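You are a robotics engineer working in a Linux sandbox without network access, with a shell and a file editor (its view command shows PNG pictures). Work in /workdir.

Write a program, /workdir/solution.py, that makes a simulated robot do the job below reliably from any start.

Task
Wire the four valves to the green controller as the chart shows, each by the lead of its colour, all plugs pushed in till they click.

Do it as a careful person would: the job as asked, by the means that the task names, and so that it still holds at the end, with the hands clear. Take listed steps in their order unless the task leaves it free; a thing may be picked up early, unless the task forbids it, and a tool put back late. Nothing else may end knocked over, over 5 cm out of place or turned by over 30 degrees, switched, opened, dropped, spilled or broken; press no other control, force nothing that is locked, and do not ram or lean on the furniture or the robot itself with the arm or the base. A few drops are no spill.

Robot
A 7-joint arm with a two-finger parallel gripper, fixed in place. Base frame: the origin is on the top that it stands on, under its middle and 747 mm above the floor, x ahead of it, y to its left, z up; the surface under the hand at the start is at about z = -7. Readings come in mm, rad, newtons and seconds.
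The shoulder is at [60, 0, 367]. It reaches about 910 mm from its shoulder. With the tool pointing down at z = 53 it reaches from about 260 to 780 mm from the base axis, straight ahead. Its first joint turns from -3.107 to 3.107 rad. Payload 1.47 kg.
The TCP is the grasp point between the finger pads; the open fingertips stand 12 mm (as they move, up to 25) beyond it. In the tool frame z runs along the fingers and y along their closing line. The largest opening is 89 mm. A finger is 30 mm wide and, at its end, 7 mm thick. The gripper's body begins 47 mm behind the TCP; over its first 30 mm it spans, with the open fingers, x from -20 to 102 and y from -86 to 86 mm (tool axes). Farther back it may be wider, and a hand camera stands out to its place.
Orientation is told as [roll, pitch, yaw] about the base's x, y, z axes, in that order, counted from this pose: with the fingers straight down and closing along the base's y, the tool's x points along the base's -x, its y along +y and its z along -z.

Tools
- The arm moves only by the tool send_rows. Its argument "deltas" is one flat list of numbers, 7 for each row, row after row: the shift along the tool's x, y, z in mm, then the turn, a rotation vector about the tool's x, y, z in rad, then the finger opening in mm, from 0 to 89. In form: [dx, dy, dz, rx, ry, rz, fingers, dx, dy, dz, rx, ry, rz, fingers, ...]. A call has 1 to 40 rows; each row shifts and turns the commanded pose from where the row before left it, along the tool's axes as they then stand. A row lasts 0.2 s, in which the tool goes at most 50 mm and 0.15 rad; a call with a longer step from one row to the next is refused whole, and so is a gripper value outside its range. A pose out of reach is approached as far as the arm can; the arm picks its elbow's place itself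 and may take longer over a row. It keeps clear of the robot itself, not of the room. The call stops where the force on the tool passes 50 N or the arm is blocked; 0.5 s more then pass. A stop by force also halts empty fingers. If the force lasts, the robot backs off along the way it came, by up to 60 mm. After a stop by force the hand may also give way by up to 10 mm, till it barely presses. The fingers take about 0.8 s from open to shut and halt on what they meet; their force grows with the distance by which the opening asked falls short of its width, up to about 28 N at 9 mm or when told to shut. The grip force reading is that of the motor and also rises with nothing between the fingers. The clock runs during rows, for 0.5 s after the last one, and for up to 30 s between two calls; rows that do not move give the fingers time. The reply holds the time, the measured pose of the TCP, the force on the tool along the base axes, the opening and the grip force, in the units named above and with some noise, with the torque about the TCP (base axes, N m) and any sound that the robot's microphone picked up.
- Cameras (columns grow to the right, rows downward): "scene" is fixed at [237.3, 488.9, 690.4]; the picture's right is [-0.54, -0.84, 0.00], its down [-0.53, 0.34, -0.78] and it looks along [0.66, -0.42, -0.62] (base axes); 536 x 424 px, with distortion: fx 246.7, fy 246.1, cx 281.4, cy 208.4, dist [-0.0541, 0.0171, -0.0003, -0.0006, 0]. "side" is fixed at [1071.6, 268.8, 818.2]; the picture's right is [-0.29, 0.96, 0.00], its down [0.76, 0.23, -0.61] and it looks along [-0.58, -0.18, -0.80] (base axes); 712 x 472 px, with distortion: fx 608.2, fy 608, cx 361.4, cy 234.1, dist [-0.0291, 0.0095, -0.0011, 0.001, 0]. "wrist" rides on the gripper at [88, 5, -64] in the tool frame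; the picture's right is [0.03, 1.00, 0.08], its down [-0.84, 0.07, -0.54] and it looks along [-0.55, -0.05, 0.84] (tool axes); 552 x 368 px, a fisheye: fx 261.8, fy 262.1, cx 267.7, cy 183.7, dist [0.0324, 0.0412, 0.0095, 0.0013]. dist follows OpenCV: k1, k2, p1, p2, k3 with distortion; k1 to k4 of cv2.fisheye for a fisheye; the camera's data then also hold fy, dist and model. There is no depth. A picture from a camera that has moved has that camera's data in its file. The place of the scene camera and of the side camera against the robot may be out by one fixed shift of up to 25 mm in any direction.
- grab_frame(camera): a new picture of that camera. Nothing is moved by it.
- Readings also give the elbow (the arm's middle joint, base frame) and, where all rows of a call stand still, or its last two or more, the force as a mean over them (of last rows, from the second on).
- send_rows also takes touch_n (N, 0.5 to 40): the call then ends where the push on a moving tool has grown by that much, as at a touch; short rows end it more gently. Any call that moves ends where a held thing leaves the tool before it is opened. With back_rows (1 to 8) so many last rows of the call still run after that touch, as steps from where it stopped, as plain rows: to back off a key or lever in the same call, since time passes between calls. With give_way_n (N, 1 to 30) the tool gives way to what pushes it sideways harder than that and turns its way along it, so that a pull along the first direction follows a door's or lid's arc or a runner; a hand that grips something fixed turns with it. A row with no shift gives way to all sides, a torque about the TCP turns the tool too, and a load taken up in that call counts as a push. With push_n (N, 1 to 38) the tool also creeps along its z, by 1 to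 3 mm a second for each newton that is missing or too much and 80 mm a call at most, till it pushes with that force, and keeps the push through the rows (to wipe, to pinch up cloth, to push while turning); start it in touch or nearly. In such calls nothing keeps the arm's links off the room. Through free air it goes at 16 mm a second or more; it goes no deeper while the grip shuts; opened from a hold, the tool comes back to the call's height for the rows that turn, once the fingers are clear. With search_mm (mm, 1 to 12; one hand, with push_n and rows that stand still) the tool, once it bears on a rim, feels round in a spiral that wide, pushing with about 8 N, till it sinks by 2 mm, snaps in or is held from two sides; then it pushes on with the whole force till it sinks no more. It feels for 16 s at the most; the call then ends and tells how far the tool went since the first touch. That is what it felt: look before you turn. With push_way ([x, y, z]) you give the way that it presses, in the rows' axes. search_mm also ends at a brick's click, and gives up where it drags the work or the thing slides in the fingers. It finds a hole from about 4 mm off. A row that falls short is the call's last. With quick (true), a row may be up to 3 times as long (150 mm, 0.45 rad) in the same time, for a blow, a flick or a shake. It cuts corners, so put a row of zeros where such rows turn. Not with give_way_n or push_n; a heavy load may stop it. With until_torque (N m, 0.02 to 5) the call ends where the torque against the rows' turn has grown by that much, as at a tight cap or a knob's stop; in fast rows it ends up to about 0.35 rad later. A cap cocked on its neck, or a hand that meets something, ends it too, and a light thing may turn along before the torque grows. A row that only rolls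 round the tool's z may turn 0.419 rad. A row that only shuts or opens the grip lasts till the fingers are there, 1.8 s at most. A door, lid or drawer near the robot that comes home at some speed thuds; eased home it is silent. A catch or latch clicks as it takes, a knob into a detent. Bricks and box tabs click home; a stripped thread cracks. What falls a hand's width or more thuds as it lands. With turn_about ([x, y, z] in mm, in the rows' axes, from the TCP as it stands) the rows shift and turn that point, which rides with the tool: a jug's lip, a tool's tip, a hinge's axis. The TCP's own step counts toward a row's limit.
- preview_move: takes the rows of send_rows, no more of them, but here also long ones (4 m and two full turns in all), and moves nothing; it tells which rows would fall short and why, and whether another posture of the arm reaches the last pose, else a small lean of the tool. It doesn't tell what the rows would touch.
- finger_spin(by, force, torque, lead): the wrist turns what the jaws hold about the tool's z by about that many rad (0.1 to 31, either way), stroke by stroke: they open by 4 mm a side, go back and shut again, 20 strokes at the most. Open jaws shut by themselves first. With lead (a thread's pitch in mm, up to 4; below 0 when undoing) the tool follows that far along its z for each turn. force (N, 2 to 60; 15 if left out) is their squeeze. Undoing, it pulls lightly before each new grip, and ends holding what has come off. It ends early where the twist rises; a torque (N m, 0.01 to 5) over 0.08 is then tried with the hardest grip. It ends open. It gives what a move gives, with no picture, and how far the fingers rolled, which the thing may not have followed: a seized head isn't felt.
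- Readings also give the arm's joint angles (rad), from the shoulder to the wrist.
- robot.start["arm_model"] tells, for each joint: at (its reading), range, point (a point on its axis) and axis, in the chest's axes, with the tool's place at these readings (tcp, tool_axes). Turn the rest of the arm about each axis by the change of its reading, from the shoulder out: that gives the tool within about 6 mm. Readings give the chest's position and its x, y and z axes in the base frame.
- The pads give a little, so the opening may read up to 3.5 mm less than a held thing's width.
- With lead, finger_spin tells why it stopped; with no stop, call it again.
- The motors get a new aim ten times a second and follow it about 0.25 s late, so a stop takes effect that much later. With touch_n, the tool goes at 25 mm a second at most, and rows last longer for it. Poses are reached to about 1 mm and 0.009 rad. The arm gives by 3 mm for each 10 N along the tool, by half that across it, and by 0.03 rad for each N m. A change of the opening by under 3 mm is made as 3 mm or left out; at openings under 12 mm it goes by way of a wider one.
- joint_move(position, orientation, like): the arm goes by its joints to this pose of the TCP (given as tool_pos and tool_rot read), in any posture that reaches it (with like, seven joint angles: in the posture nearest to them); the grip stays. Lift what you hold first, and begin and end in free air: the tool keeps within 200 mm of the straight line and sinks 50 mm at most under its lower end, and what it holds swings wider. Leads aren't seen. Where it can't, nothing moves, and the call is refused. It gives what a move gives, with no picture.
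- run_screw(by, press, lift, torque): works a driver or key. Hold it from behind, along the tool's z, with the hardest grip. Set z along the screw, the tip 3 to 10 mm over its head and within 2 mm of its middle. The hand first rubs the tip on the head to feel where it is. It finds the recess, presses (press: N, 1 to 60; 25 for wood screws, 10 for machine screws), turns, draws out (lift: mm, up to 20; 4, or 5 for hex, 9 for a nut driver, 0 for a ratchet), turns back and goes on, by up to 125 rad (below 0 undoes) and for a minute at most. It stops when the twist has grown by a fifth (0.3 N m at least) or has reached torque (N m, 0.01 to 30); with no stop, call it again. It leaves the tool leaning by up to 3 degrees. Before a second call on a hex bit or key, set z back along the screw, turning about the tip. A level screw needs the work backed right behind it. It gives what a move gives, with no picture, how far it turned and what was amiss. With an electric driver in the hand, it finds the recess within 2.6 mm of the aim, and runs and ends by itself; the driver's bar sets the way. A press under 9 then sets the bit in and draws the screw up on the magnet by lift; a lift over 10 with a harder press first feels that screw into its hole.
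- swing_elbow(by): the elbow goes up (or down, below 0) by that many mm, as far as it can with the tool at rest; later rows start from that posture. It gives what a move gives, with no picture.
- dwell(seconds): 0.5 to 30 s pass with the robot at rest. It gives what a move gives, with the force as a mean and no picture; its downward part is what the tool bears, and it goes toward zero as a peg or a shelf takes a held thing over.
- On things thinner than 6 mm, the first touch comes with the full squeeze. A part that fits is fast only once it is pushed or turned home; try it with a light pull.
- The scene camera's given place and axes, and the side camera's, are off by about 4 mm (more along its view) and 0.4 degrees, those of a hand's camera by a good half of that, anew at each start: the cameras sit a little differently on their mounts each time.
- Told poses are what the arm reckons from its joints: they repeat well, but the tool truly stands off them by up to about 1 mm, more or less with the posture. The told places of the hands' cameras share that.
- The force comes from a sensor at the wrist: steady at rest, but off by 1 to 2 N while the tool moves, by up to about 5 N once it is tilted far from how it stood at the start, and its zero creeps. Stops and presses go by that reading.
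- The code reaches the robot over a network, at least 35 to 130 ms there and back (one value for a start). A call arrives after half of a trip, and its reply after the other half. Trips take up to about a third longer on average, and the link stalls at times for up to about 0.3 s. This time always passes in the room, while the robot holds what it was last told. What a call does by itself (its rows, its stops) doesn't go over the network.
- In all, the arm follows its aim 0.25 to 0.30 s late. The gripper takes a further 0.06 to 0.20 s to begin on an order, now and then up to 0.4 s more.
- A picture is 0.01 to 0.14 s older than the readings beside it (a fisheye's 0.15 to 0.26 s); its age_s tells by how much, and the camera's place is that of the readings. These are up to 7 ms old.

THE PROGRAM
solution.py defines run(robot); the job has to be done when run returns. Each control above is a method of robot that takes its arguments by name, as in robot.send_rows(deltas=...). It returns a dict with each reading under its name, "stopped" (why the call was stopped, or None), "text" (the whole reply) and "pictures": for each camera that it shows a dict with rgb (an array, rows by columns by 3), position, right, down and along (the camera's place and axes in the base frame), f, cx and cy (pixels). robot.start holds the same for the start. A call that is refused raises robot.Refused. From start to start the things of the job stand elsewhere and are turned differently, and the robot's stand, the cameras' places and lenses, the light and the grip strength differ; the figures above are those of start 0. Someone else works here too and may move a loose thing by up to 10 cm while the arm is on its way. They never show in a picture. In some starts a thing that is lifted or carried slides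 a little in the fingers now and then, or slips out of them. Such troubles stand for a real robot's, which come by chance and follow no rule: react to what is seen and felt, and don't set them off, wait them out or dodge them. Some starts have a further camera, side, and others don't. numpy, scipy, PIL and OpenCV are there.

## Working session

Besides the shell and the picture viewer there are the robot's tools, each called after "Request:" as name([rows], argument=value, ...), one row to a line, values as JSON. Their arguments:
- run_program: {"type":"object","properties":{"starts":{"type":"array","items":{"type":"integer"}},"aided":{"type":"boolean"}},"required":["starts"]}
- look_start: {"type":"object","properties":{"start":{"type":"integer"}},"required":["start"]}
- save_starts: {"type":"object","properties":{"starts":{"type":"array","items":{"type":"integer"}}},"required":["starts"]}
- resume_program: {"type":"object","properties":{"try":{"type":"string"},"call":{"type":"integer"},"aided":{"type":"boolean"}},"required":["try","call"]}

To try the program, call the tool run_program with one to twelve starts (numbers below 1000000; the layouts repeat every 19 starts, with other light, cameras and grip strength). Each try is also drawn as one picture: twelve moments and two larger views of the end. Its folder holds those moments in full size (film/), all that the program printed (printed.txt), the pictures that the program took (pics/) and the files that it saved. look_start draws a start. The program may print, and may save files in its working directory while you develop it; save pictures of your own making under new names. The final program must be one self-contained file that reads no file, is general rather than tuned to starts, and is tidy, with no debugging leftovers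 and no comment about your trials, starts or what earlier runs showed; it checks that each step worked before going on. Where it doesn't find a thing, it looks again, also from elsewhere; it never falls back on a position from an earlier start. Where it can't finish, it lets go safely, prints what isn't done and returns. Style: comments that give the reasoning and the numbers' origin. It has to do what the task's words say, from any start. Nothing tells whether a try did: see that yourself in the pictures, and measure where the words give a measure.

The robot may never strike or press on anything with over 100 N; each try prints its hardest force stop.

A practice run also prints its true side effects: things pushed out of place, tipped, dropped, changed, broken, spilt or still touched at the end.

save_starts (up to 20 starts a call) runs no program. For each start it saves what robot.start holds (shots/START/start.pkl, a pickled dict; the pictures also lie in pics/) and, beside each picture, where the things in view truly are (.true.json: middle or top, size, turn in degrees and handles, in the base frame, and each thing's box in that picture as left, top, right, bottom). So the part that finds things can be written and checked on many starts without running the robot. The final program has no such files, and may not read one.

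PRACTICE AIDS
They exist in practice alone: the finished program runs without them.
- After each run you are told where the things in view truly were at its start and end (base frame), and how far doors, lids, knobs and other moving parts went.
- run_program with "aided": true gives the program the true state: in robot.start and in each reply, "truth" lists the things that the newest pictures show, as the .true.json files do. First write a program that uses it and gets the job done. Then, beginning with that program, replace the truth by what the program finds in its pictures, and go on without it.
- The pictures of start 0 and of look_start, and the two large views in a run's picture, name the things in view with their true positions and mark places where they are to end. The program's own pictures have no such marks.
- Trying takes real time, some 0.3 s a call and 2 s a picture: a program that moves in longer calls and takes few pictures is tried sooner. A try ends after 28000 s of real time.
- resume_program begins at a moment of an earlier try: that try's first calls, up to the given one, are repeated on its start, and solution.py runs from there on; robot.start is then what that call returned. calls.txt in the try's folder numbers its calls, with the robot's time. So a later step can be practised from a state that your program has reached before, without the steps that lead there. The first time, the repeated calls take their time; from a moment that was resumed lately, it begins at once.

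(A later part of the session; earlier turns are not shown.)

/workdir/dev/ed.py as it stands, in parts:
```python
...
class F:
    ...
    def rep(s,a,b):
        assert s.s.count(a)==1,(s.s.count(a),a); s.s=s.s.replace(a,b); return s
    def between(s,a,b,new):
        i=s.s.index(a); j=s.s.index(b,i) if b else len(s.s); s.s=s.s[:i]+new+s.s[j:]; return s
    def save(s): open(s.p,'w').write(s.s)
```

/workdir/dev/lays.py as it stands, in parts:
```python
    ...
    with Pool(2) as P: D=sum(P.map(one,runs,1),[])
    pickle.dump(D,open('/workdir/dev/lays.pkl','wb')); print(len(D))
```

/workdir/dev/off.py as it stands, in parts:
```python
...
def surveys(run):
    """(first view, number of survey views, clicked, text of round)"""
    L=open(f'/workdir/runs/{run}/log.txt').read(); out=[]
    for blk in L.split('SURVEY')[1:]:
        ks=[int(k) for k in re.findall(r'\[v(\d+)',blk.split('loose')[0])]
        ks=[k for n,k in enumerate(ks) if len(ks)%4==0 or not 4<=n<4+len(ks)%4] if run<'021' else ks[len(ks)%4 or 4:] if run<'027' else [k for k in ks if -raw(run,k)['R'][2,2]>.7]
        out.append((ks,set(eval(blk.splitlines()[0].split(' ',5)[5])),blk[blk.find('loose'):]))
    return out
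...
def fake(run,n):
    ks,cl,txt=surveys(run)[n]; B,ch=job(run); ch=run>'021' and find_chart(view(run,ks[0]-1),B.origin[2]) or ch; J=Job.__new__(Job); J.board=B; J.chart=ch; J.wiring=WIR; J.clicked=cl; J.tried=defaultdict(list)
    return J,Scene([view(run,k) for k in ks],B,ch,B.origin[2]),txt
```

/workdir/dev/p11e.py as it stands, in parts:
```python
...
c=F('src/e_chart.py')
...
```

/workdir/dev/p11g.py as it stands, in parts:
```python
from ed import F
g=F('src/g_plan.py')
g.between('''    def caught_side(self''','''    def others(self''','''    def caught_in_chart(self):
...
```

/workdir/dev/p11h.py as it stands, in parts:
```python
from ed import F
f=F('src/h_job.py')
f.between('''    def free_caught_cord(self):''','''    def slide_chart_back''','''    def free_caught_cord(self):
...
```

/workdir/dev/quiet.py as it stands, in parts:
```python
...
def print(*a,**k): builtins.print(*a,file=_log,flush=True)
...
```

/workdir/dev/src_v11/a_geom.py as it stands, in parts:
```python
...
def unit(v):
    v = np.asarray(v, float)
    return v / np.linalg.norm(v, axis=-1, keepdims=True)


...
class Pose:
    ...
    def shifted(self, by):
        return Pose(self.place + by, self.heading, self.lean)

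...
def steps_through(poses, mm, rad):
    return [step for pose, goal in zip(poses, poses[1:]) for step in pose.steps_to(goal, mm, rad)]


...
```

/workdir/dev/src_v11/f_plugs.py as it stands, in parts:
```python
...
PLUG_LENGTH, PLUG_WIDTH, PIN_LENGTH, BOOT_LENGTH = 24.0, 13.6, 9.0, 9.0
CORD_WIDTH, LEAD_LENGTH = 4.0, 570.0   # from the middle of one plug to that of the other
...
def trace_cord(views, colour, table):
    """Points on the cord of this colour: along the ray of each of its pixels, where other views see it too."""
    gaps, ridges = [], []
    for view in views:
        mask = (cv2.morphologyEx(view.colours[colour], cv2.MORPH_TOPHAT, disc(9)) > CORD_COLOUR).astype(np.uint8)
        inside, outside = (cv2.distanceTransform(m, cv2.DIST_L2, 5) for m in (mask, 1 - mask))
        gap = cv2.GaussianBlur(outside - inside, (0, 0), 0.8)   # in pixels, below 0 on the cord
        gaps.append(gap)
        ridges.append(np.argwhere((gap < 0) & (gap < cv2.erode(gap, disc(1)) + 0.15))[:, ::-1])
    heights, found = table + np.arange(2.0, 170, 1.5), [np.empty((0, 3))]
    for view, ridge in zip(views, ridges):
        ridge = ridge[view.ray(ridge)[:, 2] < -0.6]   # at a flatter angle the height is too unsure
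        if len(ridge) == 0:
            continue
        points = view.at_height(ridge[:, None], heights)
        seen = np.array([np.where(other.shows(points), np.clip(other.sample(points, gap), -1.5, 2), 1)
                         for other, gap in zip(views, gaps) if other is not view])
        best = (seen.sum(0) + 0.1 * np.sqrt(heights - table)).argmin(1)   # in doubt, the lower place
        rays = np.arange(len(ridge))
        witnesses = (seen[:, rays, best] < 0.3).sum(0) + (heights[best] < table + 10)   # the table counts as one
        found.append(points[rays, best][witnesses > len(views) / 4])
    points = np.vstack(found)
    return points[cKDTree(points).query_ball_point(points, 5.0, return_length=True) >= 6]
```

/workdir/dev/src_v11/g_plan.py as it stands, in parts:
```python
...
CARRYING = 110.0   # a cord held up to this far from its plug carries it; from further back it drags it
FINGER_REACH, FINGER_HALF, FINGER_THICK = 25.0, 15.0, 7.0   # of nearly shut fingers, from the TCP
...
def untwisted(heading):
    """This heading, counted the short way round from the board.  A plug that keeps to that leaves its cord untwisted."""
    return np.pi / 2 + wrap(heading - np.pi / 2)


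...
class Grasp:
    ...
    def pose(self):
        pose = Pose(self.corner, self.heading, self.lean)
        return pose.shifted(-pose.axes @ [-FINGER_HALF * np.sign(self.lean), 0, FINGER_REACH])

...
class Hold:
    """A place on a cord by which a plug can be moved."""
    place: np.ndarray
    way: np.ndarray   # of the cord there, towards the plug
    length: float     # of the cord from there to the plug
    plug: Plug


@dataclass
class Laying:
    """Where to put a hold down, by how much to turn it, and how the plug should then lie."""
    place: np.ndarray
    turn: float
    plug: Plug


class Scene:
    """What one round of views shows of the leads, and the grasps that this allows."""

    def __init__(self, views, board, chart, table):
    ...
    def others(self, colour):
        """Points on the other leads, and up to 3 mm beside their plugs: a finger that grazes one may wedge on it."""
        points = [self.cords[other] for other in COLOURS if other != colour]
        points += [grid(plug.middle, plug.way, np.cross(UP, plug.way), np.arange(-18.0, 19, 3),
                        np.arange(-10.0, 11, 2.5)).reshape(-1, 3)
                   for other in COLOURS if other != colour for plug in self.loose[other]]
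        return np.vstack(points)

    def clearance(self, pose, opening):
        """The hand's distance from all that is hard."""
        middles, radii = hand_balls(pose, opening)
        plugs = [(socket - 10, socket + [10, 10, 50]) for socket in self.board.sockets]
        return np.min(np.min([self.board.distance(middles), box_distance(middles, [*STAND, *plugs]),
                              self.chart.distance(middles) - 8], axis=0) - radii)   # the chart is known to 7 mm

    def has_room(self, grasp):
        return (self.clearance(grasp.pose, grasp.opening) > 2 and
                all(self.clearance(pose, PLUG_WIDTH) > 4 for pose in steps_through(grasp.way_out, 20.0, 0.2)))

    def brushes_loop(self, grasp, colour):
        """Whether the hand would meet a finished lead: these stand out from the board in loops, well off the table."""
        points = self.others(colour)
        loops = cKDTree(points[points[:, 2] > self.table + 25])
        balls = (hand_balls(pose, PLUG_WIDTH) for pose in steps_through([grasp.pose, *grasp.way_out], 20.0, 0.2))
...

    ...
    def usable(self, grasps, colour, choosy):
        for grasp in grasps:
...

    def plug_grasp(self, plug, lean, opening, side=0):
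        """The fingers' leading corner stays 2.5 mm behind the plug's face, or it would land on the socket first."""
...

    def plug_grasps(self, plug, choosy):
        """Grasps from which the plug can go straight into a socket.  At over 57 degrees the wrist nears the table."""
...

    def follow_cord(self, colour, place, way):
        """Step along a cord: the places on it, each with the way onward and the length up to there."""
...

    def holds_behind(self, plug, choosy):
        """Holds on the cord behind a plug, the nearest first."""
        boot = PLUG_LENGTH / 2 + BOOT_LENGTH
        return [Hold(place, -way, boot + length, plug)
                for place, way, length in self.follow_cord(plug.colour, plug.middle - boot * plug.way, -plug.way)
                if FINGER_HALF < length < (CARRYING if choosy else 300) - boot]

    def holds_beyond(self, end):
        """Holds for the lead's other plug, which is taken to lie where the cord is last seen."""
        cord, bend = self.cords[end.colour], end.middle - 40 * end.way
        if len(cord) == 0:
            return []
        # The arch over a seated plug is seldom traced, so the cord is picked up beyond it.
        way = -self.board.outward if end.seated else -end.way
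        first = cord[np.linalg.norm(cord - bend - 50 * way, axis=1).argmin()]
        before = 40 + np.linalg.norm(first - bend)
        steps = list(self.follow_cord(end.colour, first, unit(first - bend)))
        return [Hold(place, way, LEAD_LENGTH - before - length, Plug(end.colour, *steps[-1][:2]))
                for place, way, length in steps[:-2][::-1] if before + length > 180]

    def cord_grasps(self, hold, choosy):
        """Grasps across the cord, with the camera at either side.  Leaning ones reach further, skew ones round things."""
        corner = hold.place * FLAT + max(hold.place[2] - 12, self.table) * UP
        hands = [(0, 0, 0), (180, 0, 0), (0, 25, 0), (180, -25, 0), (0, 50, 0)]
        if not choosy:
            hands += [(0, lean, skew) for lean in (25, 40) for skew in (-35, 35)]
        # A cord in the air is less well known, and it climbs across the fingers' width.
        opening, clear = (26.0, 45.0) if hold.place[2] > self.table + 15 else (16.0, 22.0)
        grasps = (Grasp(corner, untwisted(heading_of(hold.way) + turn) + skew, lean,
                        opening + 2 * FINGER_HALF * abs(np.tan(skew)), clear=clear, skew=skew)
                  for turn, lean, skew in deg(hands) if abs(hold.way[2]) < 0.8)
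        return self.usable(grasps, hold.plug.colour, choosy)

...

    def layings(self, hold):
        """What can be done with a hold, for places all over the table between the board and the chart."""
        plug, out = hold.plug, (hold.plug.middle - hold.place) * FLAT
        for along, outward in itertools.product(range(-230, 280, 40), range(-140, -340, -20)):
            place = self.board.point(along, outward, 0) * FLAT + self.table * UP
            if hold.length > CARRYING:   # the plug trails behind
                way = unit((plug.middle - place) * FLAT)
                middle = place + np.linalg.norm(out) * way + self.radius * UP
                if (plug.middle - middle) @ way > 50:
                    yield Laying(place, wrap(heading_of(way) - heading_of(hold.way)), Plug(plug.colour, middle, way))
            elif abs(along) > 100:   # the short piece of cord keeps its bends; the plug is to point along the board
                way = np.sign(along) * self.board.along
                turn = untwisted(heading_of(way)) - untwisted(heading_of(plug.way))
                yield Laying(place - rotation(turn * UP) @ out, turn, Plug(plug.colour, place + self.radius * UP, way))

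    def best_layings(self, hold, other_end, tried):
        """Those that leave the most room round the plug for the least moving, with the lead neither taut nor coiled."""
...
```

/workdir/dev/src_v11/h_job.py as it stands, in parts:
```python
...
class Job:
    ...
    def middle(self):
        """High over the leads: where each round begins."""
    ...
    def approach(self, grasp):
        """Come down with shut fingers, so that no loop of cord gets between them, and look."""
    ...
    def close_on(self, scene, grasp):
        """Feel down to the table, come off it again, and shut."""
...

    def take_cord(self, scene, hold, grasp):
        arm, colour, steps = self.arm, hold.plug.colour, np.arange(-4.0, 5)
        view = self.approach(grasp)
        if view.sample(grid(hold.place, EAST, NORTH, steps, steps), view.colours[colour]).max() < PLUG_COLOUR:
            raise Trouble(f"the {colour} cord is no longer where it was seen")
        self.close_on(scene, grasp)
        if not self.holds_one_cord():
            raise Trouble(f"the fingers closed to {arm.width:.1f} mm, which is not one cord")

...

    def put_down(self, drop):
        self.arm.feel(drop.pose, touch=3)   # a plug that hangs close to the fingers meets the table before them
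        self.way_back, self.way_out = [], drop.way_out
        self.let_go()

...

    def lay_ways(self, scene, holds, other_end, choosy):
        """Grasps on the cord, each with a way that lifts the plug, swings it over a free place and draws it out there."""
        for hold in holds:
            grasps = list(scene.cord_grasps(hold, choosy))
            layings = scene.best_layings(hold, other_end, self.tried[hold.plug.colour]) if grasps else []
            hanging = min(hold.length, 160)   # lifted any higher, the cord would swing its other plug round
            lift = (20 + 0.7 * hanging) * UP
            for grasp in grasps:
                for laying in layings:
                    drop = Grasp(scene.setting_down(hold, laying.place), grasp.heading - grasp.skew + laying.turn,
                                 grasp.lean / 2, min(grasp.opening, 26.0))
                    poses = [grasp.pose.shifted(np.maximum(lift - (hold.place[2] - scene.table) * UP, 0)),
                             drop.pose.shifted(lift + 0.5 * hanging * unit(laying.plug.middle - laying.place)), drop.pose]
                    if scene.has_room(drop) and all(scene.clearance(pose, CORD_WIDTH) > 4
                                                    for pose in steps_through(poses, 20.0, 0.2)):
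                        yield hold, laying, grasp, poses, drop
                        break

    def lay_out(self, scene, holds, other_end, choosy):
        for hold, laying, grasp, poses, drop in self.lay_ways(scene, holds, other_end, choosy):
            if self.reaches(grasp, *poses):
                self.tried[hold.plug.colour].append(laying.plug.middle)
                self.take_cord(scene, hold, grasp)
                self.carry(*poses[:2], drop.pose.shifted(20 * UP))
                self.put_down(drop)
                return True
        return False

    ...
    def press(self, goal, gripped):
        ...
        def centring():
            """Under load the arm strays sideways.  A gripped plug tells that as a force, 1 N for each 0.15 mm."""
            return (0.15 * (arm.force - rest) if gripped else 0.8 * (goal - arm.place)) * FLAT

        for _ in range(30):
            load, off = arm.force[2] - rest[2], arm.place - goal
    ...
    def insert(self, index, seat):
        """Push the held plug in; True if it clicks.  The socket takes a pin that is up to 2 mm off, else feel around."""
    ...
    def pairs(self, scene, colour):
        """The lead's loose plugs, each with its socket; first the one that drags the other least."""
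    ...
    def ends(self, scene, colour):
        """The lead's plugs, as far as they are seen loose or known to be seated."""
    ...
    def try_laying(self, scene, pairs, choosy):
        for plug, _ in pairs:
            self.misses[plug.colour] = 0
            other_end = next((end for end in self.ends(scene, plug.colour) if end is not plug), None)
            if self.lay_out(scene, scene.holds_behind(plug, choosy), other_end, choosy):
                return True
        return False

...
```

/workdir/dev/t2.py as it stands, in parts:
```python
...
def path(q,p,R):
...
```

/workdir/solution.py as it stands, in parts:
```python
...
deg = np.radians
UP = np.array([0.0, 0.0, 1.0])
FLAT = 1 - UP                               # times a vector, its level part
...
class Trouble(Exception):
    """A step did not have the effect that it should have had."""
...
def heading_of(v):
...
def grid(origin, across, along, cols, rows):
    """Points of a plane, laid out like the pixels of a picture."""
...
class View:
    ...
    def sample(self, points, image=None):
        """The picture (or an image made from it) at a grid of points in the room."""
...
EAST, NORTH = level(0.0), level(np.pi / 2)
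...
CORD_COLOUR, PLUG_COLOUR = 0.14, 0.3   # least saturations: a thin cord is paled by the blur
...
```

```bash
cd /workdir/dev && cat ed.py && cat > /tmp/e.py <<'E'
import sys; sys.path.insert(0,'/workdir/dev')
from ed import *
F('src/f_plugs.py').rep('''    points = np.vstack(found)
    return points[cKDTree(points).query_ball_point(points, 5.0, return_length=True) >= 6]
''','''    points = np.vstack(found)
    points = points[cKDTree(points).query_ball_point(points, 5.0, return_length=True) >= 6]
    points[points[:, 2] < table + 10, 2] = heights[0]   # a cord that lies on the table is seen up to that high
    return points
''').save()
g=F('src/g_plan.py')
g.rep('''    """A place on a cord by which a plug can be moved."""''','''    """A place on a plug, or on its cord, by which it can be moved."""''')
g.rep('''    length: float     # of the cord from there to the plug
''','''    length: float     # of the lead from there to the plug's middle
''')
g.between('    def holds_behind(self, plug, choosy):','    def holds_beyond','''    def holds_near(self, plug, choosy):
        """Holds on a plug and on the cord behind it, the nearest first."""
        boot = PLUG_LENGTH / 2 + BOOT_LENGTH
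        return [Hold(plug.middle, plug.way, 0.0, plug)] + [
            Hold(place, -way, boot + length, plug)
            for place, way, length in self.follow_cord(plug.colour, plug.middle - boot * plug.way, -plug.way)
            if FINGER_HALF < length < (CARRYING if choosy else 300) - boot]

''')
g.between('    def cord_grasps(self, hold, choosy):','    def layings','''    def hold_grasps(self, hold, choosy):
        """Grasps across the lead, with the camera at either side.  Leaning ones reach further, skew ones round things."""
        corner = hold.place * FLAT + max(hold.place[2] - 12, self.table + hold.off_table) * UP
        hands = [(0, 0, 0), (180, 0, 0), (0, 25, 0), (180, -25, 0), (0, 50, 0)]
        if not choosy:
            hands += [(0, lean, skew) for lean in (25, 40) for skew in (-35, 35)]
        # A cord in the air is less well known, and it climbs across the fingers' width.
        play, clear = (22.0, 45.0) if hold.place[2] > self.table + 15 else (12.0, 22.0)
        grasps = (Grasp(corner, untwisted(heading_of(hold.way) + turn) + skew, lean,
                        hold.width + play + 2 * FINGER_HALF * abs(np.tan(skew)), clear=clear, skew=skew)
                  for turn, lean, skew in deg(hands) if abs(hold.way[2]) < 0.8)
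        return self.usable(grasps, hold.plug.colour, choosy)

    def setting_down(self, hold, place):
        """Where the fingertips let go: at the table, but above any plug that they might land on."""
        plugs = [plug for plugs in self.loose.values() for plug in plugs if plug is not hold.plug]
        crowded = any(np.linalg.norm(plug.middle - place) < min(40 + hold.length, 70) for plug in plugs)
        return place + (PLUG_WIDTH + 3 if crowded else hold.off_table / 2) * UP

''')
g.rep('''    plug: Plug


@dataclass
class Laying:''','''    plug: Plug

    @property
    def width(self):
        return CORD_WIDTH if self.length else PLUG_WIDTH

    @property
    def off_table(self):
        """On a plug the fingertips stay above any cord that lies beside it, even as they feel 3 mm deeper."""
        return 0.0 if self.length else CORD_WIDTH + 3


@dataclass
class Laying:''').save()
h=F('src/h_job.py')
h.between('    def take_cord(self, scene, hold, grasp):','    def put_down','''    def take_hold(self, scene, hold, grasp):
        arm, colour, steps = self.arm, hold.plug.colour, np.arange(-4.0, 5)
        view = self.approach(grasp)
        if view.sample(grid(hold.place, EAST, NORTH, steps, steps), view.colours[colour]).max() < PLUG_COLOUR:
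            raise Trouble(f"the {colour} lead is no longer where it was seen")
        self.close_on(scene, grasp)
        if not hold.width - 3 < arm.width < hold.width * self.board.scale + 1.3:   # the pads give by up to 3 mm
            raise Trouble(f"the fingers closed to {arm.width:.1f} mm, which is not the {colour} lead alone")

''')
h.rep('self.take_cord(','self.take_hold(').rep('scene.cord_grasps(','scene.hold_grasps(').rep('scene.holds_behind(','scene.holds_near(')
h.rep('''        """Grasps on the cord, each with a way that lifts the plug, swings it over a free place and draws it out there."""''','''        """Grasps, each with a way that lifts the plug, swings it over a free place and lays it out there."""''')
h.rep('''            lift = (20 + 0.7 * hanging) * UP
''','''            lift = max(20 + 0.7 * hanging, 40) * UP
''')
h.rep('''            return (0.15 * (arm.force - rest) if gripped else 0.8 * (goal - arm.place)) * FLAT

        for _ in range(30):''','''            return (0.15 * (arm.force - rest) + (0 if gripped else 0.8 * (goal - arm.place))) * FLAT

        for _ in range(36):''')
h.save()
E
cd /workdir && python3 /tmp/e.py && ./build.sh && grep -n "holds_one_cord\|holds_behind\|cord_grasps" solution.py; grep -h "closed" runs/0[2-4]*/log.txt | awk '{print $NF}' | grep -E '^[0-9.]+$' | sort -n | uniq -c | tr '\n' ';' | sed 's/  */ /g'; cat dev/data.py | head -20
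```

```text
import re
class F:
    def __init__(s,n): s.p='/workdir/'+n; s.s=open(s.p).read()
    def rep(s,a,b):
        assert s.s.count(a)==1,(s.s.count(a),a); s.s=s.s.replace(a,b); return s
    def between(s,a,b,new):
        i=s.s.index(a); j=s.s.index(b,i) if b else len(s.s); s.s=s.s[:i]+new+s.s[j:]; return s
    def save(s): open(s.p,'w').write(s.s)
 4 0.0; 1 0.8; 4 2.0; 7 2.3; 2 2.4; 13 2.6; 32 2.7; 52 2.8; 60 2.9; 4 3.0; 53 3.1; 65 3.2; 35 3.3; 10 3.5; 21 3.6; 13 3.7; 1 4.4; 1 5.5; 1 6.9; 1 8.3; 1 9.0; 16 13.5; 5 13.6; 15 13.7; 5 13.9; 8 14.0; 9 14.1; 13 14.3; 6 14.4; 9 14.5; 48 14.7; 130 14.8; 65 14.9; 3 15.0; 3 15.1; 3 15.2;import glob,pickle,sys,re
exec(''.join(open(f).read() for f in sorted(glob.glob('/workdir/src/*.py'))))
np.set_printoptions(suppress=True,precision=2,linewidth=200)
def load(pat='00[56]'):
    D={}
    for f in glob.glob(f'/workdir/runs/{pat}_start*/data.pkl'):
        d=pickle.load(open(f,'rb')); i=int(re.search(r'start(\d+)',f).group(1))
        if 'S' not in d: print('no board',i); continue
        d['V']={n:View(x['P'],x['p'],x['R']).remount(d['e']) for n,x in d.items() if isinstance(x,dict) and 'P' in x}
        d['B']=Board(d['S']); D[i]=d
    return dict(sorted(D.items()))
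def mont(ims,cols,out='/tmp/m.png'):
    h=max(i.shape[0] for i in ims); w=max(i.shape[1] for i in ims)
    ims=[np.pad(np.clip(i if i.ndim==3 else np.dstack([i]*3),0,255).astype(np.uint8),((0,h-i.shape[0]+2),(0,w-i.shape[1]+2),(0,0))) for i in ims]
    while len(ims)%cols: ims.append(np.zeros_like(ims[0]))
    cv2.imwrite(out,np.vstack([np.hstack(ims[i:i+cols]) for i in range(0,len(ims),cols)])[:,:,::-1])
```

```bash
cd /workdir/dev && ls ../runs | sed 's/_start/:/' | awk -F: '{a[$1]=a[$1]" "$2} END{for(k in a) print k":"a[k]}' | sort | tail -28 | tr '\n' ';'; cat > lays.py <<'E'
from off import *
import os,time
from multiprocessing import Pool
def one(a):
    run,n=a
    try: J,sc,t=fake(run,n)
    except Exception as e: return f'{run}:{n} {e!r}'[:80]
    m=re.findall(r'lay\? (\w+) \d+ (\w+)',t.split('approach')[0])[-1]; c,ch=m[0],m[1]=='True'
    ap=np.array(re.search(r'approach \[([^\]]*)\]',t).group(1).split(),float)
    P=[p for p,_ in J.pairs(sc,c)]
    if not P: return f'{run}:{n} none'
    p=min(P,key=lambda p:np.linalg.norm(p.middle-ap)); oe=next((e for e in J.ends(sc,c) if e is not p),None)
    for h,l,g,poses,d in J.lay_ways(sc,sc.holds_near(p,ch),oe,ch):
        if min(map(slack,[g.pose,*g.way_out,*poses]))>=25:
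            return f"{run[9:]}:{n} {c[0]} {int(ch)} {p.middle[:2].round().astype(int)} {np.degrees(heading_of(p.way)):.0f} L{h.length:.0f} g{np.degrees([g.heading,g.lean,g.skew]).round().astype(int)} > {l.plug.middle[:2].round().astype(int)} t{np.degrees(l.turn):.0f}"
    return f'{run}:{n} NO'
A=[(os.path.basename(d),n) for pat in sys.argv[1:] for d in sorted(glob.glob(f'/workdir/runs/{pat}*')) for n,s in enumerate(surveys(os.path.basename(d))) if 'laid out' in s[2]]
with Pool(4) as p: print('\n'.join(p.map(one,A)))
E
nproc; time python3 lays.py 048_start137 029 | sed 's/  */ /g'
```

```text
020: 23;021: 41 42 46 49;022: 42;023: 42;024: 42;025: 43 47 51 61 68 80;026: 118 50 52 99;028: 31;029: 137 156 69 71;030: 175 194 44 66;031: 23 4;032: 4;033: 4;034: 4;035: 4;036: 23 4 42 61;037: 4 42 61;038: 4 42 61;039: 4 42;040: 4;041: 23 4 42 61;042: 4;043: 4;044: 4;045: 4;046: 4;047: 118 23 42 61 80 99;048: 137 156 175 194 99;2
137:1 y 1 [231 23] 159 L0 g[-21 -25 0] > [261 -82] t18
137:4 r 0 [302 -47] 173 L0 g[173 0 0] > [301 -84] t4
137:5 r 0 [409 -53] 167 L0 g[167 0 0] > [381 -88] t10
137:6 r 0 [551 -52] -179 L0 g[181 0 0] > [663 -63] t-184
137:7 r 0 [702 -62] 1 L0 g[-34 25 -35] > [703 -65] t-4
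137:8 g 0 [164 25] -175 L78 g[119 25 35] > [ 260 -102] t-8
137:10 g 1 [ 638 -133] -13 L50 g[-22 50 0] > [743 -67] t10
048_start137:12 NO
137:14 r 0 [320 -29] -162 L99 g[159 25 0] > [263 -62] t-21
137:15 r 0 [574 -45] 179 L0 g[179 0 0] > [623 -61] t-182
137:17 r 0 [680 -18] 25 L101 g[195 0 0] > [663 -63] t-28
137:18 r 0 [543 -12] 22 L58 g[58 0 0] > [623 -61] t-25
137:21 b 1 [ 791 -173] -5 L65 g[-6 0 0] > [742 -87] t2
137:22 b 1 [740 -91] 26 L0 g[26 25 0] > [742 -87] t-29
137:23 b 0 [ 666 -112] 11 L0 g[11 0 0] > [742 -87] t-14
137:24 b 0 [667 -52] 42 L0 g[42 0 0] > [663 -63] t-45
137:26 r 1 [633 -18] 33 L77 g[38 0 0] > [623 -61] t-36
048_start137:48 none
137:49 r 0 [570 -50] 138 L0 g[138 0 0] > [382 -68] t39
137:1 y 1 [231 23] 158 L0 g[-22 -25 0] > [261 -82] t19
137:4 r 0 [307 -51] 176 L0 g[176 0 0] > [302 -64] t2
137:7 g 1 [ 695 -147] -26 L65 g[-30 50 0] > [703 -65] t23
137:11 b 0 [ 823 -177] 15 L0 g[-20 40 -35] > [663 -63] t-18
137:12 b 0 [ 803 -195] 6 L0 g[-29 25 -35] > [703 -65] t-9
029_start137:13 NO
029_start137:14 NO
137:15 b 0 [432 -33] 6 L76 g[-6 25 0] > [624 -41] t-8
156:1 y 1 [232 23] 159 L0 g[-21 -25 0] > [262 -82] t18
156:4 r 0 [306 -42] 174 L0 g[174 0 0] > [301 -84] t4
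156:5 r 1 [427 -48] 174 L0 g[174 50 0] > [263 -62] t3
156:9 g 0 [292 -36] -136 L0 g[224 0 0] > [302 -64] t-47
156:10 g 0 [429 -64] 142 L0 g[142 0 0] > [302 -64] t35
029_start156:13 NO
156:14 b 0 [ 801 -202] 2 L0 g[-33 40 -35] > [663 -62] t-5
69:2 r 1 [202 -40] -112 L0 g[248 50 0] > [275 2] t-63
69:4 r 1 [190 -9] -118 L50 g[228 25 0] > [275 2] t-57
69:7 r 1 [144 -16] -127 L92 g[23 0 0] > [275 2] t-48
71:4 b 1 [ 425 -174] -144 L0 g[216 0 0] > [ 383 -146] t-38
71:6 r 0 [836 -54] -25 L0 g[10 40 35] > [ 745 -122] t23
71:8 r 0 [275 -7] -177 L0 g[183 0 0] > [306 -83] t-6
71:10 y 0 [658 -7] 25 L195 g[-6 0 0] > [516 -69] t30
real	0m37.614s
user	1m11.795s
sys	0m1.280s
```

```bash
cd /workdir/dev && cat > laystat.py <<'E'
import glob,re,os,sys
import numpy as np
rows=[]
for d in sorted(glob.glob('/workdir/runs/0*')):
    r=os.path.basename(d)
    if r<sys.argv[1] or not os.path.exists(d+'/log.txt'): continue
    B=open(d+'/log.txt').read().split('SURVEY')[1:]
    for i,b in enumerate(B[:-1]):
        if 'laid out' not in b: continue
        try:
            c=re.findall(r'lay\? (\w+)',b.split('approach')[0])[-1]; L=[eval(re.search(r'loose (.*)',x).group(1))[c[0]] for x in (b,B[i+1])]
            ap=np.array(re.search(r'approach \[([^\]]*)\]',b).group(1).split(),float); to=np.array(re.search(r'laid out \[([^\]]*)\]',b).group(1).split(),float)
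            p=min(L[0],key=lambda p:np.linalg.norm(np.array(p[:3])-ap)); q=min(L[1],key=lambda p:np.linalg.norm(np.array(p[:3])-to))
        except Exception as e: continue
        ok=bool(re.search('plug in '+c,B[i+1]))
        rows.append((r,c[0],np.linalg.norm(np.array(p[:2])-ap[:2]),abs((q[3]-p[3]+180)%360-180),np.linalg.norm(np.array(q[:2])-to[:2]),ok,len(L[0])))
for name,f in (('plug',lambda x:x[2]<12),('near small',lambda x:12<=x[2]<70 and x[3]<110),('mid small',lambda x:70<=x[2]<110 and x[3]<110),('drag',lambda x:x[2]>=110),('big turn',lambda x:x[3]>=110)):
    R=[x for x in rows if f(x)]
    if R: print(name,len(R),'then plugged',np.mean([x[5] for x in R]).round(2),'err',np.percentile([x[4] for x in R],[50,90]).round())
print([(x[0],x[1],round(x[2]),x[3],round(x[4]),int(x[5]),x[6]) for x in rows if x[3]>=110])
E
python3 laystat.py 015
```

```text
plug 1 then plugged 0.0 err [67. 67.]
near small 211 then plugged 0.64 err [ 7. 50.]
mid small 27 then plugged 0.59 err [14. 51.]
drag 73 then plugged 0.14 err [ 40. 215.]
big turn 27 then plugged 0.3 err [ 36. 190.]
[('015_start28', 'y', 261, 177, 5, 0, 2), ('015_start32', 'y', 47, 175, 6, 0, 1), ('021_start49', 'b', 50, 120, 7, 0, 1), ('021_start49', 'b', 49, 114, 47, 1, 2), ('025_start61', 'g', 185, 135, 247, 0, 2), ('025_start61', 'g', 36, 168, 121, 0, 2), ('025_start80', 'b', 51, 159, 2, 1, 1), ('026_start118', 'g', 70, 123, 21, 0, 2), ('026_start99', 'g', 61, 118, 39, 0, 1), ('030_start66', 'r', 50, 151, 65, 0, 2), ('036_start61', 'r', 37, 172, 8, 0, 1), ('036_start61', 'g', 59, 142, 24, 1, 1), ('036_start61', 'b', 42, 138, 222, 0, 2), ('041_start23', 'b', 200, 167, 44, 0, 1), ('041_start23', 'b', 23, 160, 189, 0, 2), ('041_start23', 'b', 163, 154, 190, 0, 1), ('041_start4', 'b', 171, 139, 55, 0, 1), ('041_start4',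 'b', 28, 152, 153, 0, 2), ('048_start137', 'r', 48, 180, 3, 0, 1), ('048_start137', 'r', 4, 142, 67, 0, 2), ('048_start137', 'r', 37, 160, 28, 0, 1), ('048_start137', 'b', 51, 121, 7, 1, 1), ('048_start156', 'r', 49, 171, 34, 1, 1), ('048_start194', 'g', 49, 110, 36, 1, 2), ('048_start99', 'r', 48, 110, 27, 1, 1), ('048_start99', 'g', 82, 134, 137, 0, 2), ('048_start99', 'g', 49, 122, 4, 1, 2)]
```

```bash
cd /workdir/dev && cat > /tmp/e.py <<'E'
import sys; sys.path.insert(0,'/workdir/dev')
from ed import *
g=F('src/g_plan.py')
g.between('            free = others.query(','            rated.append','''            free = others.query(plug.middle * FLAT - np.outer([0, 20, 40], plug.way))[0]   # at the plug, boot and cord
            span = np.linalg.norm(plug.middle - other_end.middle) if other_end and not other_end.seated else np.inf
            # All is reckoned in mm of moving.  Half a turn throws the cord into a coil.
            cost = (np.linalg.norm(plug.middle - hold.plug.middle) + 70 * laying.turn ** 2 + 3 * max(0, 300 - span)
                    + 300 * (free[:2].min() < 20) - 10 * min(*free, 35) - 6 * min(room, 40)
                    + 200 * self.brushes_loop(grasp, plug.colour)
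                    + 1.5 * sum(max(0, 160 - np.linalg.norm(plug.middle - place)) for place in tried))
''').save()
E
python3 /tmp/e.py; python3 lays.py 048_start137 048_start99 030_start66 021_start49| sed 's/  */ /g'
```

```text
137:1 y 1 [231 23] 159 L0 g[-21 -25 0] > [261 -82] t18
137:4 r 0 [302 -47] 173 L0 g[173 0 0] > [301 -84] t4
137:5 r 0 [409 -53] 167 L0 g[167 0 0] > [381 -88] t10
137:6 r 0 [551 -52] -179 L0 g[181 0 0] > [663 -63] t-184
137:7 r 0 [702 -62] 1 L0 g[-34 25 -35] > [703 -65] t-4
137:8 g 0 [164 25] -175 L78 g[119 25 35] > [ 260 -102] t-8
137:10 g 1 [ 638 -133] -13 L50 g[-22 50 0] > [743 -67] t10
048_start137:12 NO
137:14 r 0 [320 -29] -162 L99 g[159 25 0] > [263 -62] t-21
137:15 r 0 [574 -45] 179 L0 g[179 0 0] > [383 -48] t-2
137:17 r 0 [680 -18] 25 L101 g[195 0 0] > [663 -63] t-28
137:18 r 0 [543 -12] 22 L58 g[58 0 0] > [623 -61] t-25
137:21 b 1 [ 791 -173] -5 L65 g[-6 0 0] > [742 -87] t2
137:22 b 1 [740 -91] 26 L0 g[26 25 0] > [742 -87] t-29
137:23 b 0 [ 666 -112] 11 L0 g[11 0 0] > [742 -87] t-14
137:24 b 0 [667 -52] 42 L0 g[42 0 0] > [663 -63] t-45
137:26 r 1 [633 -18] 33 L77 g[38 0 0] > [623 -61] t-36
048_start137:48 none
137:49 r 0 [570 -50] 138 L0 g[138 0 0] > [382 -68] t39
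99:1 y 1 [233 24] 157 L0 g[157 25 0] > [262 -82] t20
99:4 r 0 [301 -47] 172 L0 g[172 0 0] > [302 -84] t5
99:6 r 0 [378 -48] 152 L0 g[152 0 0] > [343 -46] t25
99:7 r 0 [546 -47] 129 L0 g[129 0 0] > [623 -60] t-132
99:9 g 1 [322 -33] 65 L0 g[245 0 0] > [264 -42] t112
99:10 g 1 [256 -29] 129 L0 g[-51 0 0] > [264 -42] t48
99:11 g 0 [273 -82] -123 L0 g[202 25 -35] > [264 -42] t-60
99:12 g 0 [494 -49] 75 L0 g[75 0 0] > [302 -84] t102
99:14 g 0 [691 -66] -37 L0 g[-37 0 0] > [743 -66] t35
99:17 b 1 [ 845 -148] -8 L36 g[-3 25 0] > [742 -86] t5
66:2 y 0 [295 64] -172 L0 g[188 0 0] > [315 17] t-1
66:5 b 0 [ 193 -150] -169 L254 g[192 25 0] > [275 -89] t24
66:6 b 1 [ 280 -104] -110 L50 g[228 50 0] > [401 -33] t-63
66:10 r 0 [699 103] 11 L37 g[17 0 0] > [757 29] t-4
66:11 r 0 [169 9] 146 L51 g[114 25 -35] > [280 -28] t41
66:15 r 0 [673 33] 9 L0 g[ 9 50 0] > [754 48] t-2
49:0 g 1 [ 807 -151] 17 L50 g[ 7 25 0] > [ 740 -121] t-23
49:1 g 1 [214 44] 156 L49 g[146 25 0] > [ 338 -121] t19
49:2 g 0 [ 789 -162] -56 L0 g[-56 25 0] > [ 740 -121] t50
49:9 b 1 [ 299 -158] 133 L0 g[133 0 0] > [ 298 -117] t41
49:12 b 0 [ 828 -234] -16 L50 g[-19 25 0] > [ 698 -137] t10
49:13 b 0 [ 697 -123] 35 L0 g[35 0 0] > [ 698 -137] t-40
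49:14 b 0 [744 -92] 37 L0 g[37 25 0] > [ 742 -101] t-42
49:15 b 0 [ 743 -114] 32 L0 g[32 25 0] > [ 740 -121] t-38
49:16 b 0 [ 658 -122] 34 L0 g[34 0 0] > [ 660 -113] t-40
49:17 b 0 [623 -76] 47 L0 g[47 0 0] > [622 -89] t-53
49:18 b 0 [ 619 -121] 39 L0 g[39 0 0] > [ 698 -137] t-45
49:19 b 0 [ 613 -169] 22 L0 g[22 0 0] > [ 698 -137] t-28
49:20 b 0 [ 699 -159] 14 L0 g[14 0 0] > [ 700 -117] t-20
49:21 b 0 [659 -77] 41 L0 g[41 0 0] > [662 -93] t-46
49:22 b 0 [662 -54] 47 L0 g[227 0 0] > [662 -93] t-53
49:23 b 0 [381 -78] 167 L0 g[167 25 0] > [ 256 -133] t7
49:25 b 1 [413 9] 96 L0 g[96 50 0] > [383 -65] t78
021_start49:29 none
49:30 b 0 [454 -25] 122 L50 g[136 25 0] > [381 -85] t52
```

```bash
cd /workdir/dev && cat > cands.py <<'E'
from off import *
run,n=sys.argv[1].split(':'); c=sys.argv[2]
J,sc,t=fake(run,int(n)); p=J.pairs(sc,c)[int(sys.argv[3]) if len(sys.argv)>3 else 0][0]; oe=next((e for e in J.ends(sc,c) if e is not p),None)
h=sc.holds_near(p,False)[0]; others=cKDTree(sc.others(c)*FLAT)
for l in sc.best_layings(h,oe,[]):
    g=sc.plug_grasp(l.plug,deg(50),26.); d=Grasp(sc.setting_down(h,l.place),untwisted(heading_of(l.plug.way)),0,26.)
    print(l.plug.middle.round(),round(np.degrees(l.turn)),'room',round(sc.clearance(g.pose,26)),others.query(l.plug.middle*FLAT-np.outer([0,20,40],l.plug.way))[0].round(),'brush',sc.brushes_loop(g,c),'droproom',sc.has_room(d),'grasps',len(list(sc.plug_grasps(l.plug,False))))
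E
python3 cands.py 048_start137:4 red;  python3 cands.py 048_start137:6 red
```

```text
[263. -62.   0.] 4 room 53 [34. 36. 19.] brush False droproom False grasps 6
[261. -82.   0.] 4 room 38 [54. 34. 15.] brush False droproom False grasps 6
[ 260. -102.    0.] 4 room 21 [58. 38. 19.] brush False droproom False grasps 6
[301. -84.   0.] 4 room 31 [15.  1.  1.] brush False droproom True grasps 0
[302. -64.   0.] 4 room 48 [19. 12.  9.] brush True droproom True grasps 0
[ 300. -104.    0.] 4 room 14 [19.  7. 11.] brush False droproom True grasps 0
[264. -42.   0.] 4 room 33 [14. 16. 16.] brush True droproom False grasps 0
[341. -86.   0.] 4 room 24 [1. 3. 6.] brush False droproom True grasps 0
[303. -44.   0.] 4 room 33 [16. 12. 10.] brush True droproom True grasps 0
[342. -66.   0.] 4 room 41 [ 9. 13. 11.] brush True droproom True grasps 0
[ 340. -106.    0.] 4 room 7 [11. 15. 26.] brush False droproom True grasps 0
[381. -88.   0.] 4 room 17 [ 6. 12. 16.] brush False droproom True grasps 0
[263. -62.   0.] -4 room 53 [25. 23. 19.] brush False droproom False grasps 6
[261. -82.   0.] -4 room 37 [44. 35. 15.] brush False droproom False grasps 6
[ 260. -102.    0.] -4 room 20 [58. 38. 19.] brush False droproom False grasps 6
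[663. -63.   0.] -184 room 33 [60. 55. 48.] brush False droproom True grasps 3
[381. -88.   0.] -4 room 17 [ 6. 12. 16.] brush False droproom True grasps 0
[703. -65.   0.] -184 room 33 [80. 70. 60.] brush False droproom True grasps 6
[623. -61.   0.] -184 room 33 [48. 36. 26.] brush False droproom True grasps 0
[383. -48.   0.] -4 room 33 [14. 13. 12.] brush True droproom True grasps 0
[301. -84.   0.] -4 room 31 [15.  1.  1.] brush False droproom True grasps 0
[341. -86.   0.] -4 room 24 [1. 3. 6.] brush False droproom True grasps 0
[624. -41.   0.] -184 room 13 [64. 53. 45.] brush False droproom True grasps 6
[ 340. -106.    0.] -4 room 7 [10. 15. 26.] brush False droproom True grasps 0
```

```bash
cd /workdir/dev && cat > /tmp/e.py <<'E'
import sys; sys.path.insert(0,'/workdir/dev')
from ed import *
h=F('src/h_job.py')
h.between('    def lay_ways(self','    def lay_out','')
h.rep('self.lay_ways(scene, holds, other_end, choosy)','scene.lay_ways(holds, other_end, self.tried, choosy)').save()
g=F('src/g_plan.py')
g.rep('''[:12]]

''','''[:12]]

    def lay_way(self, hold, grasp, laying):
        """The poses that lift the plug, swing it over its place and lay it out there; None if the hand has no room."""
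        hanging = min(hold.length, 160)   # lifted any higher, the cord would swing its other plug round
        lift = max(20 + 0.7 * hanging, 40) * UP
        drop = Grasp(self.setting_down(hold, laying.place), grasp.heading - grasp.skew + laying.turn,
                     grasp.lean / 2 if hanging else grasp.lean, min(grasp.opening, 26.0))
        poses = [grasp.pose.shifted(np.maximum(lift - (hold.place[2] - self.table) * UP, 0)),
                 drop.pose.shifted(lift + 0.5 * hanging * unit(laying.plug.middle - laying.place)), drop.pose]
        if self.has_room(drop) and all(self.clearance(pose, hold.width) > 4 for pose in steps_through(poses, 20.0, 0.2)):
            return poses, drop
        return None

    def lay_ways(self, holds, other_end, tried, choosy):
        """Hold by hold, each grasp with the best place to which it can bring the plug; the best places first."""
        for hold in holds:
            grasps = dict(enumerate(self.hold_grasps(hold, choosy)))
            for laying in self.best_layings(hold, other_end, tried[hold.plug.colour]) if grasps else []:
                for number, grasp in list(grasps.items()):
                    way = self.lay_way(hold, grasp, laying)
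                    if way:
                        yield hold, laying, grasps.pop(number), *way

''').save()
F('dev/lays.py').rep('J.lay_ways(sc,sc.holds_near(p,ch),oe,ch)','sc.lay_ways(sc.holds_near(p,ch),oe,J.tried,ch)').save()
E
python3 /tmp/e.py; python3 lays.py 048_start137 048_start156 | sed 's/  */ /g'; cd ..; ./build.sh dev/quiet.py dev/debug.py; python3 --version
```

```text
137:1 y 1 [231 23] 159 L0 g[-21 -25 0] > [261 -82] t18
137:4 r 0 [302 -47] 173 L0 g[-7 0 0] > [263 -62] t4
137:5 r 0 [409 -53] 167 L0 g[-13 0 0] > [263 -62] t10
137:6 r 0 [551 -52] -179 L0 g[1 0 0] > [263 -62] t-4
137:7 r 0 [702 -62] 1 L0 g[-34 25 -35] > [703 -65] t-4
137:8 g 0 [164 25] -175 L78 g[119 40 35] > [263 -62] t-8
137:10 g 1 [ 638 -133] -13 L50 g[-22 50 0] > [743 -67] t10
048_start137:12 NO
137:14 r 0 [320 -29] -162 L99 g[159 25 0] > [263 -62] t-21
137:15 r 0 [574 -45] 179 L0 g[-1 0 0] > [263 -62] t-2
137:17 r 0 [680 -18] 25 L101 g[195 0 0] > [663 -63] t-28
137:18 r 0 [543 -12] 22 L58 g[58 0 0] > [623 -61] t-25
137:21 b 1 [ 791 -173] -5 L65 g[-6 0 0] > [742 -87] t2
137:22 b 1 [740 -91] 26 L0 g[26 25 0] > [742 -87] t-29
137:23 b 0 [ 666 -112] 11 L0 g[11 0 0] > [742 -87] t-14
137:24 b 0 [667 -52] 42 L0 g[42 0 0] > [663 -63] t-45
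137:26 r 1 [633 -18] 33 L77 g[38 0 0] > [623 -61] t-36
048_start137:48 none
137:49 r 0 [570 -50] 138 L0 g[138 0 0] > [382 -68] t39
156:1 y 1 [231 23] 158 L0 g[-22 -25 0] > [262 -82] t19
156:4 r 0 [301 -50] 175 L0 g[-5 0 0] > [263 -62] t2
156:5 r 0 [406 -53] 166 L0 g[-14 0 0] > [263 -62] t11
156:6 r 0 [555 -53] -179 L0 g[1 0 0] > [263 -62] t-4
156:8 g 0 [ 642 -135] -33 L49 g[146 0 0] > [622 -80] t31
156:12 b 1 [ 787 -169] -6 L0 g[-6 25 0] > [742 -86] t3
Python 3.13.15
```

Request:
run_program(starts=[213,34,87,85])

```text
start 213: the program ran to its end; ended at 1687 s after 937 calls; force stops 0; side effects: none; picture: runs/049_start213/film.png
truly, at the start (base frame, mm): red lead middle [577.0, -72.0, -5.0]; red plug middle [852.0, -107.0, 0.0], turned -93.0 degrees; red plug middle [302.0, -46.0, 0.0], turned 14.0 degrees; blue lead middle [601.0, -129.0, -3.0]; blue plug middle [872.0, -146.0, 0.0], turned -83.0 degrees; blue plug middle [330.0, -87.0, 0.0], turned 98.0 degrees; yellow lead middle [482.0, -28.0, -5.0]; yellow plug middle [754.0, -32.0, 0.0], turned -75.0 degrees; yellow plug middle [215.0, 38.0, 0.0], turned -110.0 degrees; green lead middle [400.0, -16.0, -3.0]; green plug middle [624.0, -115.0, 0.0], turned 131.0 degrees; green plug middle [173.0, 23.0, 1.0], turned 133.0 degrees; wiring chart middle [461.0, -275.0, 126.0], turned -171.0 degrees
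truly, at the end (base frame, mm): red lead middle [451.0, 44.0, 79.0]; red plug middle [556.0, 123.0, 63.0], turned -93.0 degrees; red plug middle [343.0, 129.0, 89.0], turned 132.0 degrees; blue lead middle [596.0, 46.0, 62.0]; blue plug middle [520.0, 125.0, 63.0], turned -25.0 degrees; blue plug middle [751.0, 109.0, 89.0], turned 114.0 degrees; yellow lead middle [385.0, 51.0, 84.0]; yellow plug middle [484.0, 127.0, 63.0], turned -94.0 degrees; yellow plug middle [253.0, 134.0, 89.0], turned 157.0 degrees; green lead middle [519.0, 61.0, 93.0]; green plug middle [661.0, 113.0, 89.0], turned -4.0 degrees; green plug middle [449.0, 129.0, 63.0], turned 62.0 degrees; wiring chart middle [466.0, -277.0, 126.0], turned -169.0 degrees

start 34: the program ran to its end; ended at 1516 s after 835 calls; force stops 0; side effects: none; picture: runs/049_start34/film.png
truly, at the start (base frame, mm): red lead middle [580.0, -54.0, -4.0]; red plug middle [815.0, 50.0, -2.0], turned -38.0 degrees; red plug middle [346.0, -115.0, 0.0], turned 154.0 degrees; blue lead middle [434.0, -83.0, -6.0]; blue plug middle [711.0, -102.0, -2.0], turned -75.0 degrees; blue plug middle [196.0, -8.0, -2.0], turned 80.0 degrees; yellow lead middle [433.0, -37.0, -5.0]; yellow plug middle [701.0, 24.0, -2.0], turned -82.0 degrees; yellow plug middle [171.0, -35.0, -2.0], turned -125.0 degrees; green lead middle [531.0, -82.0, -6.0]; green plug middle [812.0, -78.0, -2.0], turned 102.0 degrees; green plug middle [270.0, -131.0, -2.0], turned -51.0 degrees; wiring chart middle [454.0, -283.0, 134.0], turned -170.0 degrees
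truly, at the end (base frame, mm): red lead middle [431.0, 51.0, 73.0]; red plug middle [546.0, 131.0, 59.0], turned -109.0 degrees; red plug middle [339.0, 122.0, 85.0], turned 68.0 degrees; blue lead middle [574.0, 72.0, 73.0]; blue plug middle [735.0, 130.0, 84.0], turned 156.0 degrees; blue plug middle [511.0, 131.0, 59.0], turned 76.0 degrees; yellow lead middle [375.0, 51.0, 63.0]; yellow plug middle [476.0, 130.0, 59.0], turned -65.0 degrees; yellow plug middle [252.0, 120.0, 84.0], turned 94.0 degrees; green lead middle [528.0, 55.0, 79.0]; green plug middle [648.0, 128.0, 85.0], turned -67.0 degrees; green plug middle [441.0, 129.0, 59.0], turned 15.0 degrees; wiring chart middle [454.0, -283.0, 134.0], turned -170.0 degrees

start 87: the program ran to its end; ended at 1427 s after 776 calls; force stops 0; side effects: none; picture: runs/049_start87/film.png
truly, at the start (base frame, mm): red lead middle [596.0, -78.0, 0.0]; red plug middle [870.0, -88.0, 4.0], turned -81.0 degrees; red plug middle [321.0, -65.0, 4.0], turned -84.0 degrees; blue lead middle [561.0, -194.0, 0.0]; blue plug middle [831.0, -226.0, 4.0], turned -123.0 degrees; blue plug middle [299.0, -154.0, 4.0], turned -143.0 degrees; yellow lead middle [530.0, -51.0, 0.0]; yellow plug middle [800.0, -58.0, 4.0], turned 95.0 degrees; yellow plug middle [263.0, -11.0, 4.0], turned -117.0 degrees; green lead middle [547.0, -87.0, 1.0]; green plug middle [811.0, -151.0, 4.0], turned 110.0 degrees; green plug middle [287.0, 20.0, 4.0], turned -104.0 degrees; wiring chart middle [515.0, -323.0, 121.0], turned -175.0 degrees
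truly, at the end (base frame, mm): red lead middle [456.0, 15.0, 98.0]; red plug middle [561.0, 98.0, 63.0], turned -95.0 degrees; red plug middle [363.0, 113.0, 87.0], turned 108.0 degrees; blue lead middle [645.0, -7.0, 101.0]; blue plug middle [741.0, 76.0, 87.0], turned -77.0 degrees; blue plug middle [528.0, 102.0, 63.0], turned 84.0 degrees; yellow lead middle [386.0, 25.0, 97.0]; yellow plug middle [495.0, 105.0, 63.0], turned -96.0 degrees; yellow plug middle [280.0, 122.0, 87.0], turned 151.0 degrees; green lead middle [550.0, 9.0, 82.0]; green plug middle [658.0, 84.0, 87.0], turned -8.0 degrees; green plug middle [461.0, 108.0, 63.0], turned 17.0 degrees; wiring chart middle [515.0, -323.0, 121.0], turned -175.0 degrees

start 85: the program ran to its end; ended at 1228 s after 704 calls; force stops 0; side effects: none; picture: runs/049_start85/film.png
truly, at the start (base frame, mm): red lead middle [444.0, 37.0, -6.0]; red plug middle [696.0, 98.0, -2.0], turned -98.0 degrees; red plug middle [187.0, -8.0, -2.0], turned -94.0 degrees; blue lead middle [450.0, -56.0, -6.0]; blue plug middle [720.0, 18.0, -2.0], turned -65.0 degrees; blue plug middle [190.0, -151.0, -2.0], turned -84.0 degrees; yellow lead middle [563.0, 108.0, -6.0]; yellow plug middle [835.0, 146.0, -2.0], turned -77.0 degrees; yellow plug middle [292.0, 63.0, -2.0], turned -77.0 degrees; green lead middle [527.0, 18.0, -6.0]; green plug middle [800.0, 88.0, -2.0], turned -74.0 degrees; green plug middle [252.0, -47.0, -2.0], turned -75.0 degrees; wiring chart middle [523.0, -180.0, 124.0], turned -177.0 degrees
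truly, at the end (base frame, mm): red lead middle [432.0, 109.0, 63.0]; red plug middle [535.0, 204.0, 57.0], turned -130.0 degrees; red plug middle [339.0, 176.0, 81.0], turned 97.0 degrees; blue lead middle [635.0, 123.0, 77.0]; blue plug middle [716.0, 221.0, 80.0], turned -63.0 degrees; blue plug middle [502.0, 200.0, 57.0], turned 100.0 degrees; yellow lead middle [392.0, 96.0, 77.0]; yellow plug middle [469.0, 196.0, 57.0], turned -84.0 degrees; yellow plug middle [256.0, 166.0, 81.0], turned 97.0 degrees; green lead middle [539.0, 112.0, 71.0]; green plug middle [633.0, 211.0, 80.0], turned -119.0 degrees; green plug middle [436.0, 192.0, 57.0], turned 97.0 degrees; wiring chart middle [523.0, -180.0, 124.0], turned -177.0 degrees
```

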